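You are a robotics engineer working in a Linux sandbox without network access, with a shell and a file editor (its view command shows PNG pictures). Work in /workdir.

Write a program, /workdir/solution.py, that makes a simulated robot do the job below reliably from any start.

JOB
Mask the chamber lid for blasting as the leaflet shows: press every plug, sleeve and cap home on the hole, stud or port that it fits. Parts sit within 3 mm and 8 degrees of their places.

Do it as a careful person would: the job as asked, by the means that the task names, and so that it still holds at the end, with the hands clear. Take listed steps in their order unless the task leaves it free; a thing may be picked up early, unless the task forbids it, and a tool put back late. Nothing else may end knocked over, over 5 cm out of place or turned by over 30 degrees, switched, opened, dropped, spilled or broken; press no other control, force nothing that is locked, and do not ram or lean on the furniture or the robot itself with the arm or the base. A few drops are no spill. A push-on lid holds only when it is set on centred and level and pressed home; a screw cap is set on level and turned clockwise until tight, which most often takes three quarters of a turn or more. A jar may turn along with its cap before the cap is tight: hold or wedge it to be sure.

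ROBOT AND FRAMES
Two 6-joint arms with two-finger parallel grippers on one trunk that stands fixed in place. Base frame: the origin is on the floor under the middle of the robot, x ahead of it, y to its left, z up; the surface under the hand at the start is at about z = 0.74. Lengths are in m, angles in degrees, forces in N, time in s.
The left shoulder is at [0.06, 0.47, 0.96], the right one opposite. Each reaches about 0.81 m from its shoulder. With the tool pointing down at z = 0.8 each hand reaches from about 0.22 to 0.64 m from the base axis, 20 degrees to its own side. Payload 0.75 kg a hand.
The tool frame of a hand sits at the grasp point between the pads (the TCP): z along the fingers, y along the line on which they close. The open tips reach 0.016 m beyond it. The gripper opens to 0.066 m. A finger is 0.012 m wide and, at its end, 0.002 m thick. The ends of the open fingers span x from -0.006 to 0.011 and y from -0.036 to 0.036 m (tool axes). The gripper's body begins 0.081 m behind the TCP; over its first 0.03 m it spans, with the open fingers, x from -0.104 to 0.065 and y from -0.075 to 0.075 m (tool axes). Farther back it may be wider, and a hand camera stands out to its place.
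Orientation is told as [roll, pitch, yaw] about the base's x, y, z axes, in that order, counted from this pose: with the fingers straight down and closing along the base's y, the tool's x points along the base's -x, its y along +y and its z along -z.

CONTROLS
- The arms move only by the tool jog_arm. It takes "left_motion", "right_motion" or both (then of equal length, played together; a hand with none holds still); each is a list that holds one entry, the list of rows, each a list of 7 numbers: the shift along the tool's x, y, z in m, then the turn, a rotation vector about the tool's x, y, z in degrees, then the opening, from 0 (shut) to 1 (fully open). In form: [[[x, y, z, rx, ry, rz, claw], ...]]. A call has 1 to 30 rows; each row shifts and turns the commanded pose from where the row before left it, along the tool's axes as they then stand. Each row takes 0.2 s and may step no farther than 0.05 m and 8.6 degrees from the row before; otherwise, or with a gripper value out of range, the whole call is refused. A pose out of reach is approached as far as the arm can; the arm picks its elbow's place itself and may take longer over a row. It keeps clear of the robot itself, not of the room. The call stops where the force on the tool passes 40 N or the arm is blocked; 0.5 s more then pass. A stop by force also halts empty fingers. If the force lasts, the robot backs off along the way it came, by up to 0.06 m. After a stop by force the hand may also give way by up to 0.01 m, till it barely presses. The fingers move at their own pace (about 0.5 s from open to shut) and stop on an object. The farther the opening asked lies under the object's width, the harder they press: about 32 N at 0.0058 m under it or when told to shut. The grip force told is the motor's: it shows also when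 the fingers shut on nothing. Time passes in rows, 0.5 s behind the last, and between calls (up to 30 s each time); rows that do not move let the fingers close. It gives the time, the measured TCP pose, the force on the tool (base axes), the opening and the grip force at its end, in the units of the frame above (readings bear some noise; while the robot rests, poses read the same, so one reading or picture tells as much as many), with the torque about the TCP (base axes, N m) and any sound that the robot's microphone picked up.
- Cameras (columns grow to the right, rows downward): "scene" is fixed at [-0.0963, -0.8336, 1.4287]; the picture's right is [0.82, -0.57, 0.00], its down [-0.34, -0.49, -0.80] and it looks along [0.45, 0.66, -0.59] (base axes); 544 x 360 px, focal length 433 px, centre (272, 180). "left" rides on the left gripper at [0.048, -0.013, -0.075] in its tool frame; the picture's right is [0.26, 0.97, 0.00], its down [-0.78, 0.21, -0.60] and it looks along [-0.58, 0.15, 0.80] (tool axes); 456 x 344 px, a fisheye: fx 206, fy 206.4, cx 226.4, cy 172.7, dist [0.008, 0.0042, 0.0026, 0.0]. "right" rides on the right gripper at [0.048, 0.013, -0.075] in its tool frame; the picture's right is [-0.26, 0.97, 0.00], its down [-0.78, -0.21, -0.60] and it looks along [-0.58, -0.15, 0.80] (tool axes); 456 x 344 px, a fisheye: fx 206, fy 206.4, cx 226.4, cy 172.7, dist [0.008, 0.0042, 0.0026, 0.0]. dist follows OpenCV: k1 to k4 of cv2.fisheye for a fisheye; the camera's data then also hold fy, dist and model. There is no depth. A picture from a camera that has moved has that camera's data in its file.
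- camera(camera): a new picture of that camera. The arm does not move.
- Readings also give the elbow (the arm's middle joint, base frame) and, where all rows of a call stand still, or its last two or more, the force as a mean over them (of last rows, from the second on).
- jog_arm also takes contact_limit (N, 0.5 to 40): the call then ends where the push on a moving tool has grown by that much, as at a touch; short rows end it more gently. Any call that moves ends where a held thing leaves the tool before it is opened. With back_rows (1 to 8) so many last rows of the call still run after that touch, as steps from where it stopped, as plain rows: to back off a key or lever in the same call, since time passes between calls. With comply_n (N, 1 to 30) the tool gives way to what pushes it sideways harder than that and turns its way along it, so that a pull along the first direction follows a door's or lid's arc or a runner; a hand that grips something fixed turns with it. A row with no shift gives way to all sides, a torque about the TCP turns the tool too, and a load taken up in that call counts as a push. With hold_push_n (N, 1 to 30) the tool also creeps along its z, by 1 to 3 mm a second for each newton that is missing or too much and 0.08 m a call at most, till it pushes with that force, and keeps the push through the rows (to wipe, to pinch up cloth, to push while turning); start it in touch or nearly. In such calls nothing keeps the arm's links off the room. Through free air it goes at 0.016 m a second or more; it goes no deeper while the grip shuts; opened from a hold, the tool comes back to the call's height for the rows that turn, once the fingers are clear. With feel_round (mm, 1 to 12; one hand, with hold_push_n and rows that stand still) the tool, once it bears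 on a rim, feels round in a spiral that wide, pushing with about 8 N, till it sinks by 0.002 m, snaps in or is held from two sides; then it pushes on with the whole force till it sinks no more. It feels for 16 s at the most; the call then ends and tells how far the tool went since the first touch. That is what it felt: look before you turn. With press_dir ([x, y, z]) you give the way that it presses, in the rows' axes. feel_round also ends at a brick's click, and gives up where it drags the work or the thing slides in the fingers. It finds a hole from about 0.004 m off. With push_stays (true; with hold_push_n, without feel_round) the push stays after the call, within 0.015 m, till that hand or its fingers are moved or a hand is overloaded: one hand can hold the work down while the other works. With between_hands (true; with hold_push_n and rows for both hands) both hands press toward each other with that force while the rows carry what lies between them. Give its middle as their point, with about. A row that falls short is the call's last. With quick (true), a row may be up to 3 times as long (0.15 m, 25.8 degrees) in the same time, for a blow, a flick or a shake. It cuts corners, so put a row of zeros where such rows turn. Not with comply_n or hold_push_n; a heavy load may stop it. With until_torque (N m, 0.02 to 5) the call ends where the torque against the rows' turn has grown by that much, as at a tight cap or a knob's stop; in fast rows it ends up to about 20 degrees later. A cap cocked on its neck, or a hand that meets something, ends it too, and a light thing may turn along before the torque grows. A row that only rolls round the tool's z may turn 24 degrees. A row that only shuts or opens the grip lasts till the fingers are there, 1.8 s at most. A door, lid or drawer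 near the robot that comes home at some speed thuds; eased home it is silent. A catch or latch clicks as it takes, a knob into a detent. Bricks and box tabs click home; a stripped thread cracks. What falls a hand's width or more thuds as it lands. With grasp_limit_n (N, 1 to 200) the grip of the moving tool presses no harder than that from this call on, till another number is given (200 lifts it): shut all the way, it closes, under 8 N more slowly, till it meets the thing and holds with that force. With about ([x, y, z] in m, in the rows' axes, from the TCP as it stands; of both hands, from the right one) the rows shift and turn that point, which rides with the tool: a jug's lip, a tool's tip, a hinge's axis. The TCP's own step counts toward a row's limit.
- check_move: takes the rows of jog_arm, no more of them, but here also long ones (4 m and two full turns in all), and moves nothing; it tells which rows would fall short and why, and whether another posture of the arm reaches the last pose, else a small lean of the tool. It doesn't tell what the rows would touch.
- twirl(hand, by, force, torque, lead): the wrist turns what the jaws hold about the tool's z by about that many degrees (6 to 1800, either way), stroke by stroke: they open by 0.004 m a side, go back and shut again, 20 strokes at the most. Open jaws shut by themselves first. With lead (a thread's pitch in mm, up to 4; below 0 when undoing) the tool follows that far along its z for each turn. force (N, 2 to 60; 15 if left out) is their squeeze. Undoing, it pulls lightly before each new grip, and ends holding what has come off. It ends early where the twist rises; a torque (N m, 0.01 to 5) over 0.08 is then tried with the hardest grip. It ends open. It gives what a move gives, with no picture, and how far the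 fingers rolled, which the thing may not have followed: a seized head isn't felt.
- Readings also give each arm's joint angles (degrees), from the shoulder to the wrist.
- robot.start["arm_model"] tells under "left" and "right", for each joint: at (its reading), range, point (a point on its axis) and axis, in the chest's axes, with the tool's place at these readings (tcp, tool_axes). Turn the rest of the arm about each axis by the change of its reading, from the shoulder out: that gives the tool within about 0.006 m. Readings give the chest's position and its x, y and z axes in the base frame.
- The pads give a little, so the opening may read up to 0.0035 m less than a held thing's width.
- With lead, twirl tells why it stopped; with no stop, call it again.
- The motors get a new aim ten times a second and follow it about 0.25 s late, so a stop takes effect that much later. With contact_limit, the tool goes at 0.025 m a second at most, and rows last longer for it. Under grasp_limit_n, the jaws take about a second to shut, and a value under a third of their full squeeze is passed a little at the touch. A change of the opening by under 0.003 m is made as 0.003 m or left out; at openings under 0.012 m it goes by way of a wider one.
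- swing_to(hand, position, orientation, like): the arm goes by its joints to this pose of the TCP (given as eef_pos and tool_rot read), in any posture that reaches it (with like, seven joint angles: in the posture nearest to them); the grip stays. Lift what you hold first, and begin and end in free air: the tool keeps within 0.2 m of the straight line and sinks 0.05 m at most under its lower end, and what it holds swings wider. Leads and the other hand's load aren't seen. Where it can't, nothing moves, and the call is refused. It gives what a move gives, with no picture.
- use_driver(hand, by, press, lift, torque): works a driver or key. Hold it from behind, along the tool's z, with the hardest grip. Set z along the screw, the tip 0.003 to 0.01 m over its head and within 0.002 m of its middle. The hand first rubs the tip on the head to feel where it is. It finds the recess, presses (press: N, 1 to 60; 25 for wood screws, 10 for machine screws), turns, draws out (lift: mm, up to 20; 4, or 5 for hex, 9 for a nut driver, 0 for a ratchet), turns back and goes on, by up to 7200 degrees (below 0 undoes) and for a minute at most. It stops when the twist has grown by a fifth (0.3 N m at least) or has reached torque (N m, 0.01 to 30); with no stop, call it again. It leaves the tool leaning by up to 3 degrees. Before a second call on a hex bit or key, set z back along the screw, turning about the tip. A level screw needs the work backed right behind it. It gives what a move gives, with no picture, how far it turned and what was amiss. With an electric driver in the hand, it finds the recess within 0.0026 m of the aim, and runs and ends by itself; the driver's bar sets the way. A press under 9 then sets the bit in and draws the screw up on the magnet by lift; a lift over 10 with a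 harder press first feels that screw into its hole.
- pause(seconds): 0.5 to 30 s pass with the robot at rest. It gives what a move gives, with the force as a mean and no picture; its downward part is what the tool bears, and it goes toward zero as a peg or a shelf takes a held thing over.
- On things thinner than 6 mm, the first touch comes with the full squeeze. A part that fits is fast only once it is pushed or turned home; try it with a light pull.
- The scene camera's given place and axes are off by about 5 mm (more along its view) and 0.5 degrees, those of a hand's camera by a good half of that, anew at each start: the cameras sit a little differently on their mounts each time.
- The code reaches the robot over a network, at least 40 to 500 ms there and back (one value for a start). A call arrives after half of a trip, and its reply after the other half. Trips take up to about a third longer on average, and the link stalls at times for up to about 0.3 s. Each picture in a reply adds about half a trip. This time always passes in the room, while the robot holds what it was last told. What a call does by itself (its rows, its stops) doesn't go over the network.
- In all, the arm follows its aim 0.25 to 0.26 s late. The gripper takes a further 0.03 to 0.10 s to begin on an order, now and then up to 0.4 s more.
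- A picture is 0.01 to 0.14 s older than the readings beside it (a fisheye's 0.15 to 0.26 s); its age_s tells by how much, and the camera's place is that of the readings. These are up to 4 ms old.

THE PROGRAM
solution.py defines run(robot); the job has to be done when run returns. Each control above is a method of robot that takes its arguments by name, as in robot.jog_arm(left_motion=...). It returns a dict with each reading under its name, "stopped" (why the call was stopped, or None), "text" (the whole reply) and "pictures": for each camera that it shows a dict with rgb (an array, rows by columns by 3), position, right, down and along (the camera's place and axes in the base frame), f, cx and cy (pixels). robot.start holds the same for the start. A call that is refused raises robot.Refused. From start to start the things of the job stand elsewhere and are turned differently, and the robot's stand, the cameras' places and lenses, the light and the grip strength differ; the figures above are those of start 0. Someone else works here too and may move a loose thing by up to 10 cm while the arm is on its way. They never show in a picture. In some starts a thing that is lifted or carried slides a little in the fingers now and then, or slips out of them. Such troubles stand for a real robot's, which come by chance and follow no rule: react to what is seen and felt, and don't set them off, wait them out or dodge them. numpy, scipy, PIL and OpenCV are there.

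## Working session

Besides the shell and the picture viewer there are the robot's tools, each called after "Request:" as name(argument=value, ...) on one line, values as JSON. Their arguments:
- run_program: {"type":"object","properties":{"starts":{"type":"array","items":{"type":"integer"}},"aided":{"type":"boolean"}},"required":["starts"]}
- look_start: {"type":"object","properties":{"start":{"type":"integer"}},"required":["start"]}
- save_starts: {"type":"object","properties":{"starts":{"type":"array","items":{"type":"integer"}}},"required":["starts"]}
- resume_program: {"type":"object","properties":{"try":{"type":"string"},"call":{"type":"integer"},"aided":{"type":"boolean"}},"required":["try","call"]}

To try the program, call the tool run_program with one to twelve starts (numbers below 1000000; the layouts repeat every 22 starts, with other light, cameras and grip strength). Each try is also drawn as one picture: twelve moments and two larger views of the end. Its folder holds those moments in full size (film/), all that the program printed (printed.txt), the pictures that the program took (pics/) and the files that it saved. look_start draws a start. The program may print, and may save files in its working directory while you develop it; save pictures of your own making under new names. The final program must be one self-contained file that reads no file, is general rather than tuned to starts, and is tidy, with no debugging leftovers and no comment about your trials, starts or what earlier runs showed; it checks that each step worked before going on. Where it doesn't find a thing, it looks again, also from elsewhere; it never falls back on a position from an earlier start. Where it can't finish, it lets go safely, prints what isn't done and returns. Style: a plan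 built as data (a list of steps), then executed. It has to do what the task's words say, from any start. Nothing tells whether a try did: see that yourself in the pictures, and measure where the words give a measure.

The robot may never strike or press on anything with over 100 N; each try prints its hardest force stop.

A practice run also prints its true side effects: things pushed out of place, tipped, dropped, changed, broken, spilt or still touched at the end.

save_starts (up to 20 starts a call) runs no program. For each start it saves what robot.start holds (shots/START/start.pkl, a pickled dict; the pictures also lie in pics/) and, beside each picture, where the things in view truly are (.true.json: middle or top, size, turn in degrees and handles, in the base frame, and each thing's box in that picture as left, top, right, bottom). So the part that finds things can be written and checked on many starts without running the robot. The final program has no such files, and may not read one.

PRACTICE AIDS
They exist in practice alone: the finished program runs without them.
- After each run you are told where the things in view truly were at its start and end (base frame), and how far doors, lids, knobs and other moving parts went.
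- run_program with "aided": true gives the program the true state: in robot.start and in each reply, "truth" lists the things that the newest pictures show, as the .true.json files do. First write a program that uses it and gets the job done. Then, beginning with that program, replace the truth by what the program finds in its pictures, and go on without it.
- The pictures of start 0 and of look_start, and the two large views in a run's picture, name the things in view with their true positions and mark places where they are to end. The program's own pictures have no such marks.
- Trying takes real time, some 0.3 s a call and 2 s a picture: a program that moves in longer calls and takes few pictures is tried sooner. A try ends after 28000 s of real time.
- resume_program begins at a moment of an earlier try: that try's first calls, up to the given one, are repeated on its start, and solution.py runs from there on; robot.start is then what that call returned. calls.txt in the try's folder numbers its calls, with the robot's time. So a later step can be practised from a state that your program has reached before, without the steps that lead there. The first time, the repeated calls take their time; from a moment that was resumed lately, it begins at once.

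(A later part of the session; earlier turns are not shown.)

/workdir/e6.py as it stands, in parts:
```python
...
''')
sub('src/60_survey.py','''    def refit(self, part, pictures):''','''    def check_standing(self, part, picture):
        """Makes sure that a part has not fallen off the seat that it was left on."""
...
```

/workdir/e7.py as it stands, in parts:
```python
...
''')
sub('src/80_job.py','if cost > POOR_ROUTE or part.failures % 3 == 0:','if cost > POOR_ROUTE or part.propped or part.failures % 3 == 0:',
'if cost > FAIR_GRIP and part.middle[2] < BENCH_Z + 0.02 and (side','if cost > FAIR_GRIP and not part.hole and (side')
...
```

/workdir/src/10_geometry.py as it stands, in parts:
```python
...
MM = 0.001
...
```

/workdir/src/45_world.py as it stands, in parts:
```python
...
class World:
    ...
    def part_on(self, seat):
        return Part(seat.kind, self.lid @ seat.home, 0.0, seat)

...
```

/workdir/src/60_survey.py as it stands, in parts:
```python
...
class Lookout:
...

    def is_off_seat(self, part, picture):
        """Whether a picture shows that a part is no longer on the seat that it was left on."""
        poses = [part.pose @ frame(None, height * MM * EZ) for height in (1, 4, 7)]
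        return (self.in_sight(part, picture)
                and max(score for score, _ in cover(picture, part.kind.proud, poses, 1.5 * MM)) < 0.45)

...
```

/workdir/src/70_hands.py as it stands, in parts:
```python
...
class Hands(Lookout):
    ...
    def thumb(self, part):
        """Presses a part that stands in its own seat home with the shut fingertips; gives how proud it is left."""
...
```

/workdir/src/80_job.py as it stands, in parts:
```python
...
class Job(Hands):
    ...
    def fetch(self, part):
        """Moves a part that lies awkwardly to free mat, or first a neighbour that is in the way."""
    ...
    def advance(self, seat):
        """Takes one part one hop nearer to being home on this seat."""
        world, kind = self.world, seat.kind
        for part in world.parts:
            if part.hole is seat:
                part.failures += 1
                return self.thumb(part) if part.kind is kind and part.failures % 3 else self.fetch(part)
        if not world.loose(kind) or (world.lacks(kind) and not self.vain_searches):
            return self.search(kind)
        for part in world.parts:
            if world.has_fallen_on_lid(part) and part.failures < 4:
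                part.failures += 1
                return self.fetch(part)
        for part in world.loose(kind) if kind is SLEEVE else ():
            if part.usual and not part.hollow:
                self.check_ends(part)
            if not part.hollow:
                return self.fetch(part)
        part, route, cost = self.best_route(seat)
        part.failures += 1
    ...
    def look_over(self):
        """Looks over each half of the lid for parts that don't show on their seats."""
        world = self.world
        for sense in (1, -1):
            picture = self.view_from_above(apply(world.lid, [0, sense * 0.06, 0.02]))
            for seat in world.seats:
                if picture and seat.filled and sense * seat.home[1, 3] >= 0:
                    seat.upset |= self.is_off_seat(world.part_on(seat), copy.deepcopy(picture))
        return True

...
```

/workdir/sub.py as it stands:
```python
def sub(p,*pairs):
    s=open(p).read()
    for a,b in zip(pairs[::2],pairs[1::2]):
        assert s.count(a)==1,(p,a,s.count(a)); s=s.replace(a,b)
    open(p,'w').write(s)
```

```bash
cd /workdir && cat src/50_planner.py; sed -n 1,140p src/25_parts.py
```

```text
# ---------------------------------------------------------------- choosing grips and regrasps

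JAW_SLACK = 10 * MM
HOVER = 35 * MM
SNUG = 3 * MM
PRESS_ROOM = 25 * MM
HOP_COST = 2.0
STROKE = 45 * MM
# Where a raking fingertip starts: how far behind the part's middle and below its top, as shares; and the drawback.
RAKE_STARTS = ((1.6, 0.3, 0), (1.0, 0.15, 1), (0.5, 0.05, 2.5), (0, 0, 4))


@dataclass(eq=False)
class Grips:
    """Ways to hold a part: the tool's frames in the part's, and the drawbacks.

    `openings` are those that the jaws come and go with, on the bench and at a seat.
    """
    frames: np.ndarray
    openings: np.ndarray
    costs: np.ndarray


def openings_for(kind, grip, width):
    """On the bench the jaws must clear all of the part, at a seat only the width that they hold."""
    whole = 2 * abs(apply(inverse(grip), kind.points)[:, 1]).max() + 6 * MM
    return np.round([max(whole, width + JAW_SLACK), width + JAW_SLACK], 4)


@functools.cache
def grips_for(kind):
    """Grips across a part that keep the pads off any wider flange, and end to end on long round parts."""
    found = []
    width = next(2 * piece[:, 1].max() for piece in kind.pieces if piece[:, 2].max() > kind.hold)
    flanges = [solid for solid in piece_solids(kind, np.eye(4)) if 2 * solid[1][1] > width]

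    def pads(depth):
        return TOOL_DOWN @ frame(None, [-PAD_MIDDLE, 0, depth - FINGER_TIP])

    for pitch, (depth, cost) in itertools.product(np.arange(-150, 151, 5) * DEG, ((5 * MM, 0), (2.5 * MM, 0.25))):
        if kind is SLOT_PLUG and abs(pitch) < 62 * DEG:
            depth /= 3.5  # Fingertips that reach farther past the flange would land on the slot's collar.
        G = shifted(spun(EY, pitch) @ pads(depth), kind.hold * EZ)
        if not flanges or Space(flanges).distance(apply(G, finger_skins(width)[:4])).min() > 0.4 * MM:
            cost += 0.25 * (pitch > 0) + 0.6 * (abs(pitch) > 62 * DEG and depth < 4 * MM)
            found.append((G, openings_for(kind, G, width), cost))
    if kind.tall:
        for sense, (depth, cost) in itertools.product((1, -1), ((4 * MM, 2.5), (2 * MM, 3.5))):
            G = shifted(spun(EX, sense * 90 * DEG) @ pads(depth), kind.middle)
            found.append((G, openings_for(kind, G, 2 * kind.half[2]), cost))
    return Grips(*(np.array(column) for column in zip(*found)))


@functools.cache
def thumbs_for(kind):
    """Ways to set an edge of the shut fingertips on the middle of a part's top."""
    found = []
    for spin, pitch in itertools.product((0,) if kind.round else range(0, 180, 30), range(-50, 51, 10)):
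        edge = frame(None, [FINGER[0, 2 if pitch < 0 else 1], 0, FINGER_TIP])
        G = shifted(spun(EZ, spin * DEG) @ spun(EY, pitch * DEG) @ TOOL_DOWN @ inverse(edge), kind.top)
        found += [(G, (0.0, 0.0), (pitch / 60) ** 2)] * (pitch != 0)
    return Grips(*(np.array(column) for column in zip(*found)))


def strain(q):
    """How awkward these joint angles are: near the end of the reach, near a straight wrist or near a limit."""
    return ((np.maximum(80 * DEG - q[..., 2], 0) / (50 * DEG)) ** 2
            + (np.maximum(32 * DEG - q[..., 4], 0) / (16 * DEG)) ** 2
            + (np.maximum(abs(q[..., 3::2]) - 135 * DEG, 0) ** 2).sum(-1) / (25 * DEG) ** 2)


class Station:
    """A place where a part rests or is to rest, with all the frames of the part that will do as well."""

    def __init__(self, kind, pose, seat=None, cost=0.0, skews=(0,)):
        self.kind, self.pose, self.seat, self.cost = kind, pose, seat, cost
        self.up = pose[:3, 2] if seat else EZ
        turns = spun(EZ, np.arange(0, 360, 10 if kind.round else 180) * DEG)
        pivot = frame(None, apply(pose, kind.hold * EZ))
        self.frames = np.vstack([pivot @ spun(EZ, skew * DEG) @ inverse(pivot) @ pose @ turns for skew in skews])
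        self.drawbacks = np.repeat([(skew / 16) ** 2 for skew in skews], len(turns))
        self.tables = None

    def openings(self, grips):
        return grips.openings[:, 1 if self.seat else 0]

    def holds(self, arm, space, grips, lenient=False):
        """For each grip, the cost of the best way to have it here (or inf), and the part's frame then."""
        tools = self.frames @ grips.frames[:, None]
        lean = np.arccos(np.clip(-tools[..., 2, 2], -1, 1))
        slope = np.arcsin(np.minimum(abs(tools[..., :3, 1] @ self.up), 1))
        g, f = np.nonzero((lean < (74 if lenient else 66) * DEG) & (slope < 23 * DEG))
        q = arm.joints(tools[g, f])
        above = arm.joints(hover_over(tools[g, f], self.up))
        reached = abs(above - q).max(1) < 45 * DEG
        g, f, q = g[reached], f[reached], q[reached]
        gap, openings = np.zeros(len(g)), self.openings(grips)[g]
        for opening in np.unique(openings):
            same = openings == opening
            gap[same] = space.arm_gap(arm.side, q[same] + arm.offsets, opening, SNUG)
        costs = np.full(lean.shape, np.inf)
        costs[g, f] = ((lean[g, f] / (55 * DEG)) ** 2 + (slope[g, f] / (14 * DEG)) ** 2 + strain(q)
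                       + self.drawbacks[f] + np.where(gap > -3 * MM * lenient, (1 - gap / SNUG) ** 2, np.inf))
        if self.seat:
            costs[g, f] += self.clumsiness(arm, tools[g, f], q, lean[g, f])
        return costs.min(1), self.frames[costs.argmin(1)]

    def clumsiness(self, arm, tools, q, lean):
        """What makes fine work at a seat hard: a stretched arm, no reach left for pressing, a flat view of a slot."""
        cramped = np.isnan(arm.joints(shifted(tools, -PRESS_ROOM * self.up))[:, 0])
        return ((np.maximum(60 * DEG - q[:, 2], 0) / (10 * DEG)) ** 2 + 1.5 * cramped
                + (np.maximum(lean - 35 * DEG, 0) / (11 * DEG)) ** 2 * (not self.kind.round))


def hover_over(tools, up):
    """Tool frames above these, and drawn back a little along the fingers."""
    return shifted(tools, HOVER * up - 0.01 * (tools[..., :3, 2] - (tools[..., :3, 2] @ up)[..., None] * up))


@dataclass
class Hop:
    """One arm takes the part, in one grip of a certain width, from `pose` to a station."""
    side: str
    grip: np.ndarray
    width: float
    opening: float
    pose: np.ndarray
    target: Station


def find_route(arms, space, start, goal, stops, whims):
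    """The cheapest chain of hops from one station to another by way of any of the stops, and its cost.

    `whims` are further costs for each arm and grip.
    """
    grips, stations = grips_for(start.kind), [start, goal, *stops]
    for station in stations:
        station.tables = station.tables or [station.holds(arms[side], space, grips) for side in SIDES]
    costs = np.array([[cost for cost, _ in station.tables] for station in stations])
    both = (costs[:, None] + costs[None] + grips.costs + whims).reshape(len(stations), len(stations), -1)
    hop_costs = both.min(2) + HOP_COST + [station.cost for station in stations]
    totals, before = dijkstra(hop_costs, indices=0, return_predecessors=True)
    route, at = [], 1
    while before[at] >= 0:
        side, g = np.unravel_index(both[before[at], at].argmin(), costs.shape[1:])
        source = stations[before[at]]
        route.insert(0, Hop(SIDES[side], grips.frames[g], grips.openings[g, 1] - JAW_SLACK, source.openings(grips)[g],
                            source.tables[side][1][g], stations[at]))
        at = before[at]
    return route, totals[1]


def tool_turns(slope, step):
    """Turns of the tool on a grid, with the line of the jaws sloping by up to so many degrees; slopes; pitches."""
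    grid = np.meshgrid(np.arange(0, 360, 5 * step), np.arange(-slope, slope + 1, 6), np.arange(-57, 58, 3 * step))
    yaw, slope, pitch = (angles.ravel() * DEG for angles in grid)
    return spun(EZ, yaw) @ spun(EX, slope) @ spun(EY, pitch) @ TOOL_DOWN, slope, pitch


def tightness(gap):
    return np.where(gap > -2.5 * MM, 1.5 * (1 - gap / SNUG) ** 2, np.inf)


def rough_grip(arms, space, part):
    """The best way, however askew, shallow or off centre, to get hold of a part that lies awkwardly.

    Ways like those tried before cost more. Gives the cost, the arm's side, the tool's frame and the opening.
    """
    kind, options = part.kind, [(np.inf, None, None, None)]
    turns, slope, pitch = tool_turns(24, 1)
    staleness = sum(1.5 * (turns[:, :3, 1] @ tool[:3, 1]) ** 8 * (turns[:, :3, 2] @ tool[:3, 2]) ** 2
                    for tool in part.tried)
    along = abs(turns[:, :3, 1] @ part.pose[:3, :3])
    pinches = [(along[:, 2], kind.half[2], kind.middle, 1.0)]
    if kind.round:
        pinches += [(np.hypot(along[:, 0], along[:, 1]), kind.half[0], kind.hold * EZ, 0.0)]
    else:
        pinches += [(along[:, k], kind.half[k], kind.hold * EZ, 1.0 - k) for k in range(2)]
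    for (cosine, half, centre, cost), rise, aside in itertools.product(pinches, (0, 2.5, 5), (0, -11, 11, -22, 22)):
        opening = 2 * (half + abs(aside) * MM) + JAW_SLACK
        costs = (cost + (rise / 3) ** 2 + (aside / 16) ** 2 + (half * np.tan(slope) / (3.5 * MM)) ** 2
                 + (half / (4 * MM)) ** 2 * (1 / np.maximum(cosine, 0.01) ** 2 - 1) + (pitch / (60 * DEG)) ** 2)
        use = np.flatnonzero((costs < 7) & (opening < FULL_OPENING + 3 * MM))
        costs += staleness
        tools = shifted(turns[use] @ frame(None, [-PAD_MIDDLE, 0, 2.5 * MM - FINGER_TIP]), apply(part.pose, centre)
                        + rise * MM * EZ + aside * MM * unit(turns[use, :3, 1] * [1, 1, 0]))
        opening = min(opening, FULL_OPENING)
        for side, arm in arms.items():
            q = arm.joints(tools)
            good = np.flatnonzero(abs(arm.joints(hover_over(tools, EZ)) - q).max(1) < 45 * DEG)
            good = good[costs[use][good] < min(option[0] for option in options)]
            gap = space.arm_gap(side, q[good] + arm.offsets, opening, SNUG)
            totals = costs[use][good] + 0.4 * strain(q[good])
            best = np.argsort(totals + tightness(gap))[:400]
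            gap = np.minimum(gap[best], space.closing_gap(tools[good[best]], opening, 0 if aside else 2 * half, SNUG))
            totals = totals[best] + tightness(gap)
            if len(best):
                options.append((totals.min(), side, tools[good[best[totals.argmin()]]], opening))
    return min(options, key=lambda option: option[0])


def headroom(arms, space, place):
    """The most room that a hand can have with its fingertips at a place."""
    tools = shifted(tool_turns(12, 2)[0] @ frame(None, [-PAD_MIDDLE, 0, -FINGER_TIP]), place)
    gaps = [-0.03]
    for side, arm in arms.items():
        q = arm.joints(tools)
        gaps += list(space.arm_gap(side, q[np.isfinite(q[:, 0])] + arm.offsets, 0.03, 6 * MM))
    return max(gaps)


def thread_through(arm, space, toe, turn, places):
    """Tool frames that take a point of the tool through these places, swaying to keep clear, and the room at each."""
    sways = np.array([frame(rot(np.array(sway) * DEG)) for sway in itertools.product((0, -2, 2, -4, 4), repeat=3)])
    for place in places:
        tools = shifted(sways @ turn @ frame(None, -toe), place)
        q = arm.joints(tools)
        good = np.flatnonzero(abs(arm.joints(hover_over(tools, EZ)) - q).max(1) < 45 * DEG)
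        gaps = space.arm_gap(arm.side, q[good] + arm.offsets, FULL_OPENING, SNUG)
        if not len(good) or gaps.max() < -3 * MM:
            return
        best = np.argmax(gaps - 0.3 * MM * strain(q[good]) - 3 * MM * abs(sways[good] - np.eye(4)).sum((1, 2)))
        turn = frame(tools[good[best], :3, :3])
        yield tools[good[best]], gaps[best]


def best_rake(arms, space, part, whim):
    """The best stroke of one fingertip that rakes a part to where a hand has more room.

    The tip starts behind the part or, failing that, on it. Gives the cost, the arm's side and the tool's frames.
    """
    options, points = [(np.inf, None, None)], apply(part.pose, part.kind.points) - part.middle
    tall, turns = np.ptp(points[:, 2]), tool_turns(54, 1)[0]
    foot = part.middle[2] + points[:, 2].min()
    top = np.r_[part.middle[:2], (foot if foot > BENCH_Z + 5 * MM else BENCH_Z) + 0.92 * tall]
    ways = [way for way in circle(1, 16) if space.distance(top + points + 0.6 * STROKE * way).min() > 0]
    lacks = [(6 * MM - headroom(arms, space, part.middle + STROKE * way + 2 * MM * EZ)) / (2.5 * MM) for way in ways]
    goals = sorted(zip(lacks, ways), key=lambda goal: goal[0])[:4]
    for (side, arm), sense in itertools.product(arms.items(), (1, -1)):
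        toe = np.array([PAD_MIDDLE, sense * (FULL_OPENING / 2 + MM), FINGER_TIP])
        tools = shifted(turns @ frame(None, -toe), top)[sense * turns[:, 2, 1] < -0.2]
        q = arm.joints(tools)
        good = np.flatnonzero(np.isfinite(q[:, 0]))
        roomiest = good[np.argsort(-space.arm_gap(side, q[good] + arm.offsets, FULL_OPENING, ROOMY))[:20:7]]
        for (lack, way), (back, down, cost), k in itertools.product(goals, RAKE_STARTS, roomiest):
            if lack + cost < min(option[0] for option in options):
                start = top - back * (-points @ way).max() * way - down * tall * EZ
                places = start + np.outer(np.linspace(0, STROKE, 8), way)
                stroke = list(thread_through(arm, space, toe, frame(tools[k, :3, :3]), places))
                if len(stroke) > 3:
                    frames, gaps = zip(*stroke)
                    cost += lack + len(places) - len(stroke) + 0.5 * (1 - min(gaps) / SNUG) ** 2 + whim()
                    options.append((cost, side, np.array(frames)))
    return min(options, key=lambda option: option[0])


# ---------------------------------------------------------------- the parts
# A part's frame: z up as it sits on the lid, origin where the mouth of its seat then lies.

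def turned(*rings):
    """Corner points of a convex body of revolution, given as (height, radius) in mm."""
    return np.vstack([circle(radius * MM, 40, z * MM) for z, radius in rings])


def boxed(*layers):
    """Corner points of a convex stack of rectangles, given as (height, half x, half y) in mm."""
    return np.array([[sx * x, sy * y, z] for z, x, y in layers for sx in (1, -1) for sy in (1, -1)]) * MM


def plug(tip, stem, flange, head):
    return [turned((-11, tip), (-6, stem), (0, stem)), turned((0, flange), (2.8, flange)),
            turned((2.8, head), (18.2, head), (18.9, head - 0.7))]


def cup(radius, height):
    return [turned((0, radius), (height - 0.7, radius), (height, radius - 0.7))]


@dataclass(eq=False)
class Kind:
    """A kind of part. The pads take it at the height `hold`.

    `rests` are the turns (degrees about x and y) in which it can lie. It meets its seat `entry` above home,
    and stands there by itself once it is in by `bite`.
    """
    name: str
    colour: str
    pieces: list
    hold: float
    rests: tuple
    entry: float
    bite: float = 3.2 * MM
    round: bool = True

    def __post_init__(self):
        self.points = np.vstack(self.pieces)
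        self.middle = (self.points.min(0) + self.points.max(0)) / 2
        self.half = self.points.max(0) - self.middle
        self.tip, self.top = (self.middle + sense * self.half[2] * EZ for sense in (-1, 1))
        self.tall = self.round and self.half[2] > self.half[0]
        self.end_for_end = frame(rot(np.pi * EY), 2 * self.middle)

    @property
    def proud(self):
        """The same kind without the stem that a hole hides."""
        return replace(self, pieces=self.pieces[-2:])

    def resting(self, rest, yaw, place):
        """The part's frame as it lies in this way with its middle over a place on a level top."""
        T = spun(EZ, yaw) @ spun(EX, rest[0] * DEG) @ spun(EY, rest[1] * DEG)
        return shifted(T, place - np.r_[apply(T, self.middle)[:2], apply(T, self.points)[:, 2].min()])


PLUG_RESTS = ((0, 95.5), (0, 180), (0, 0))
SMALL_PLUG = Kind("small plug", "green", plug(1.75, 3.0, 7.5, 6.0), 11 * MM, PLUG_RESTS, 11 * MM)
LARGE_PLUG = Kind("large plug", "blue", plug(3.75, 5.05, 9.5, 8.0), 11 * MM, PLUG_RESTS, 11 * MM)
SLEEVE = Kind("sleeve", "white", cup(7.1, 26.1), 17 * MM, ((0, 90), (0, 0)), 22 * MM)
SLOT_PLUG = Kind("slot plug", "orange", [boxed((-9.2, 4.9, 16.9), (-7, 5.6, 18), (0, 5.6, 18)),
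                                         boxed((0, 9.6, 21.8), (2.8, 9.6, 21.8)),
                                         boxed((2.8, 5.2, 12.9), (16.7, 5.2, 12.9))],
                 1.4 * MM, ((0, 106), (0, 59), (0, 0), (0, 180), (65, 0), (123, 0)), 9 * MM, 1 * MM, round=False)
WIDE_CAP = Kind("wide cap", "red", cup(23.5, 14), 7 * MM, ((0, 0), (0, 90)), 7.5 * MM)
NARROW_CAP = Kind("narrow cap", "yellow", cup(18.5, 14), 7 * MM, ((0, 0), (0, 90)), 7.5 * MM)
CAPS = (WIDE_CAP, NARROW_CAP)
KINDS = (SMALL_PLUG, LARGE_PLUG, SLEEVE, SLOT_PLUG, *CAPS)


def hull_edges(flat):
    """Indices of a convex hull's corners in their order, and the outward normals of the edges from them."""
    order = cv2.convexHull(flat.astype(np.float32), returnPoints=False).ravel()
    along = np.roll(flat[order], -1, 0) - flat[order]
    return order, unit(along[:, ::-1] * [1, -1])


def outline(pieces, T, spacing=1.0 * MM):
    """Points of the silhouette of convex pieces whose frame in the camera's is T, and the way out at each."""
    aimed = frame(turn_onto(T[:3, 3], EZ)) @ T

    def flatten(points):
        seen = apply(aimed, points)
        return seen[:, :2] / seen[:, 2:] * aimed[2, 3]

    hulls = [(piece, flat, *hull_edges(flat)) for piece, flat in ((p, flatten(p)) for p in pieces)]
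    points, ways = [], []
    for piece, flat, order, normals in hulls:
        loop = np.r_[order, order[0]]
        length = np.r_[0, np.cumsum(np.linalg.norm(np.diff(flat[loop], axis=0), axis=1))]
        at = np.arange(spacing / 2, length[-1], spacing)
        own = np.stack([np.interp(at, length, piece[loop, k]) for k in range(3)], 1)
        edge, before, after = (np.searchsorted(length, (at + d) % length[-1]) - 1 for d in (0, -spacing, spacing))
        keep = (normals[before] * normals[after]).sum(1) > 0.5
        probe = flatten(own) + 0.5 * spacing * normals[edge]
        for other, other_flat, other_order, other_normals in hulls:
            if other is not piece:
                depth = ((probe[:, None] - other_flat[other_order]) * other_normals).sum(2).max(1)
                keep &= depth > 0.3 * spacing
        points.append(own[keep])
        ways.append(np.c_[normals[edge], np.zeros(len(at))][keep] @ aimed[:3, :3])
    return np.vstack(points), np.vstack(ways)


HUES = {"red": (-1, 0.13), "orange": (0.13, 0.6), "yellow": (0.6, 2)}


def hue_of(rgb):
    """From 0 for red to 1 for yellow."""
    return (rgb[..., 1] - rgb[..., 2]) / np.maximum(rgb[..., 0] - rgb[..., 2], 10)


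def colour_score(rgb, colour):
    """From 0 to 1: how much these pixels have the colour of that kind of part."""
    r, g, b = np.moveaxis(rgb, -1, 0)
    top = rgb.max(-1) + 12

    def ramp(value, low, high):
        return np.clip((value - low) / (high - low), 0, 1)

    if colour == "green":
        return ramp((g - np.maximum(r, b)) / top, 0.04, 0.3)
    if colour == "blue":
        depth = (b - g) / top
        mat = np.median(np.r_[depth[((b - r) / top > 0.25) & (depth < 0.32)], [0.2] * 500])
        return ramp(depth, mat + 0.08, mat + 0.25)
    if colour == "white":
        return ramp(rgb.min(-1) / top, 0.55, 0.75) * ramp(top, 70, 110)
    hue, (low, high) = hue_of(rgb), HUES[colour]
    glare = 0.5 * ramp(r, 225, 245)
    return ramp((r - b) / top, 0.1, 0.4) * ramp(hue, low - 0.1, low) * ramp(high + glare - hue, -0.2, -0.1)


def part_edges(picture, colour, pixels, normals, reach):
    """Offsets along the normals at which the part gives way to something else, and which are sound."""
    steps = np.arange(-reach - 2.5, reach + 2.51, 0.5)
    line = pixels[:, None] + steps[:, None] * normals[:, None]
```

```bash
cd /workdir && python t61.py 'runs/03[0-4]*/say.txt' | cut -c1-170 | head -70
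```

```text
348 fails 7
corner 106 fail 6 off0 [ 2.2  3.4 15.5] z0 [2.8 4.5 5.5 6.3] off1 [ 2.1  4.7 15.5] Counter({3: 34, 2: 23, 4: 16, 5: 9, 7: 8, 8: 7, 6: 5, 1: 3, 0: 1})
front hole 89 fail 1 off0 [2.3 3.6 5.2] z0 [3.6 4.7 5.4 7.6] off1 [1.9 3.8 8.5] Counter({3: 35, 4: 29, 2: 11, 5: 6, 7: 4, 6: 2, 1: 1, 8: 1})
stud 32 fail 0 off0 [1.  1.6 3.4] z0 [1.2 1.8 2.2 3. ] off1 [0.9 1.7 2.9] Counter({3: 18, 4: 9, 2: 5})
slot 41 fail 0 off0 [2.2 3.3 4.8] z0 [4.3 5.4 6.8 7.2] off1 [1.3 2.4 3.3] Counter({3: 27, 4: 12, 2: 1, 5: 1})
upright 36 fail 0 off0 [1.1 2.1 2.7] z0 [1.4 2.  2.8 3.4] off1 [1.  2.  3.4] Counter({3: 19, 4: 15, 2: 2})
slanted 44 fail 0 off0 [0.9 2.1 7.4] z0 [1.4 2.  2.5 2.8] off1 [1.  1.9 8.3] Counter({3: 28, 4: 13, 2: 2, 5: 1})
('030_start246', '276', 'middle front hole', True, 5, [1.8, 0.4, 4.3], [1.2, 3.3, 0.3])
('030_start247', '141', 'rear right corner hole', True, 7, [-2.5, -0.7, 5.0], [-2.8, 3.7, 1.0])
('030_start248', '154', 'front left corner hole', True, 5, [-1.1, -0.8, 5.5], [3.6, -2.8, 0.5])
('030_start249', '89', 'rear left corner hole', True, 5, [-1.6, 0.4, 5.8], [-0.5, -4.0, 1.1])
('030_start249', '255', 'front right corner hole', True, 8, [1.2, 0.7, 6.0], [-2.3, 2.8, 1.9])
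('030_start250', '222', 'front right corner hole', True, 4, [-0.5, -4.0, 5.9], [4.1, -3.9, 1.2])
('030_start250', '349', 'right front hole', True, 2, [-0.3, -3.6, 2.4], [1.3, -4.3, 2.0])
('030_start251', '108', 'rear left corner hole', True, 3, [-3.2, -1.1, 4.8], [-3.6, -4.2, 1.2])
('031_start255', '178', 'front left corner hole', False, 8, [2.5, -1.2, 4.7], [4.6, -1.7, 3.7])
('031_start255', '274', 'front right corner hole', False, 8, [0.9, 2.5, 4.7], [-1.6, 4.4, 3.3])
('031_start255', '321', 'middle front hole', True, 4, [-2.1, -0.9, 4.9], [-2.1, 3.8, -0.1])
('031_start259', '2092', 'front left corner hole', True, 7, [-3.3, 0.9, 5.5], [-2.4, -4.0, 1.7])
('031_start263', '209', 'front left corner hole', True, 2, [1.9, 2.1, 4.4], [-0.0, 4.9, 0.3])
('031_start263', '1389', 'left slanted port', True, 3, [3.0, 6.8, 2.6], [3.6, 7.5, 1.0])
('032_start258', '643', 'left front hole', True, 2, [1.2, 3.2, 3.9], [0.8, 3.7, 1.7])
('032_start259', '245', 'front left corner hole', True, 2, [0.1, -1.2, 4.6], [3.5, -2.4, 1.4])
('032_start259', '298', 'front right corner hole', False, 8, [2.0, 2.0, 4.8], [2.4, 2.5, 3.5])
('032_start259', '442', 'right front hole', True, 3, [0.5, 2.7, 4.4], [-4.1, 4.1, 1.0])
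('032_start263', '85', 'rear left corner hole', False, 1, [-6.8, 13.9, -7.9], [-6.8, 13.9, -7.9])
('033_start277', '183', 'front left corner hole', True, 3, [0.9, -2.6, 4.3], [-1.9, -3.0, 0.9])
('033_start277', '318', 'left front hole', True, 3, [1.8, -0.5, 4.1], [-0.8, -5.3, -0.2])
('033_start283', '180', 'rear right corner hole', True, 7, [0.3, -2.2, 4.1], [2.7, -3.3, 0.9])
('033_start283', '420', 'right front hole', True, 7, [0.6, -1.8, 4.8], [0.6, -3.7, 0.8])
('033_start284', '148', 'front left corner hole', True, 2, [1.1, 3.2, 2.2], [1.9, 3.2, 1.5])
('033_start284', '209', 'front right corner hole', True, 3, [1.8, 0.8, 5.3], [3.3, -1.9, 2.0])
('033_start284', '290', 'left front hole', True, 2, [1.5, 3.4, 3.6], [2.6, 2.6, 0.9])
('033_start285', '90', 'rear left corner hole', True, 8, [3.3, 2.4, 4.1], [0.5, 4.3, -0.6])
('033_start285', '182', 'front left corner hole', True, 7, [-2.6, -2.1, 6.1], [2.1, -3.2, 1.2])
('033_start285', '328', 'left front hole', True, 3, [-0.1, 1.3, 4.8], [-4.0, 1.8, 1.4])
('033_start286', '86', 'rear left corner hole', True, 3, [1.5, 2.6, 4.0], [-1.2, 5.3, -0.5])
('033_start288', '89', 'rear left corner hole', True, 3, [0.7, 1.5, 2.8], [1.3, 3.9, 0.3])
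('033_start288', '347', 'left front hole', True, 4, [0.3, 2.1, 5.4], [3.5, 1.8, 0.7])
('033_start298', '292', 'left front hole', True, 4, [-0.5, -1.7, 4.7], [3.5, 0.4, 0.9])
('034_start289', '184', 'front left corner hole', True, 2, [0.6, 0.8, 4.7], [-4.3, 1.8, 0.5])
('034_start290', '191', 'front left corner hole', True, 3, [3.0, 1.1, 3.6], [3.5, 2.8, 0.6])
('034_start290', '388', 'right front hole', True, 7, [0.4, -1.3, 5.0], [3.5, 0.2, 0.8])
('034_start292', '225', 'front right corner hole', True, 3, [2.0, -1.6, 4.4], [3.8, 0.6, 0.7])
('034_start294', '105', 'rear left corner hole', False, 8, [1.5, 6.1, 6.2], [-0.9, 11.8, 2.8])
('034_start295', '173', 'rear right corner hole', False, 8, [2.4, 0.5, 5.3], [1.0, 4.4, 3.8])
('034_start296', '156', 'rear left corner hole', True, 7, [-2.5, -1.1, 6.3], [-1.2, -6.1, 1.5])
('034_start297', '345', 'middle front hole', False, 8, [-3.4, -0.2, 7.6], [-4.6, 7.1, 3.9])
('034_start297', '949', 'middle front hole', True, 5, [3.5, -1.1, 5.4], [1.2, -3.9, 1.4])
```

```bash
cd /workdir && python - <<'E'
from sub import sub
sub('src/80_job.py',
"""                part.failures += 1
                return self.thumb(part) if part.kind is kind and part.failures % 3 else self.fetch(part)
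""",
"""                part.failures += 1
                if part.kind is kind and part.failures % 4:
                    self.thumb(part)
                else:
                    self.fetch(part)
                return
""",
"self.is_off_seat(world.part_on(seat), copy.deepcopy(picture))","self.is_off_seat(world.part_on(seat), copy.deepcopy(picture), 0.22)")
sub('src/60_survey.py',
"""    def is_off_seat(self, part, picture):
        \"\"\"Whether a picture shows that a part is no longer on the seat that it was left on.\"\"\"
""",
"""    def is_off_seat(self, part, picture, least_cover=0.45):
        \"\"\"Whether a picture shows that a part is no longer on the seat that it was left on.\"\"\"
""",
"poses, 1.5 * MM)) < 0.45)","poses, 1.5 * MM)) < least_cover)")
E
awk 'length>120' src/*.py; ./mk.sh
```

```text
2590 solution.py
```

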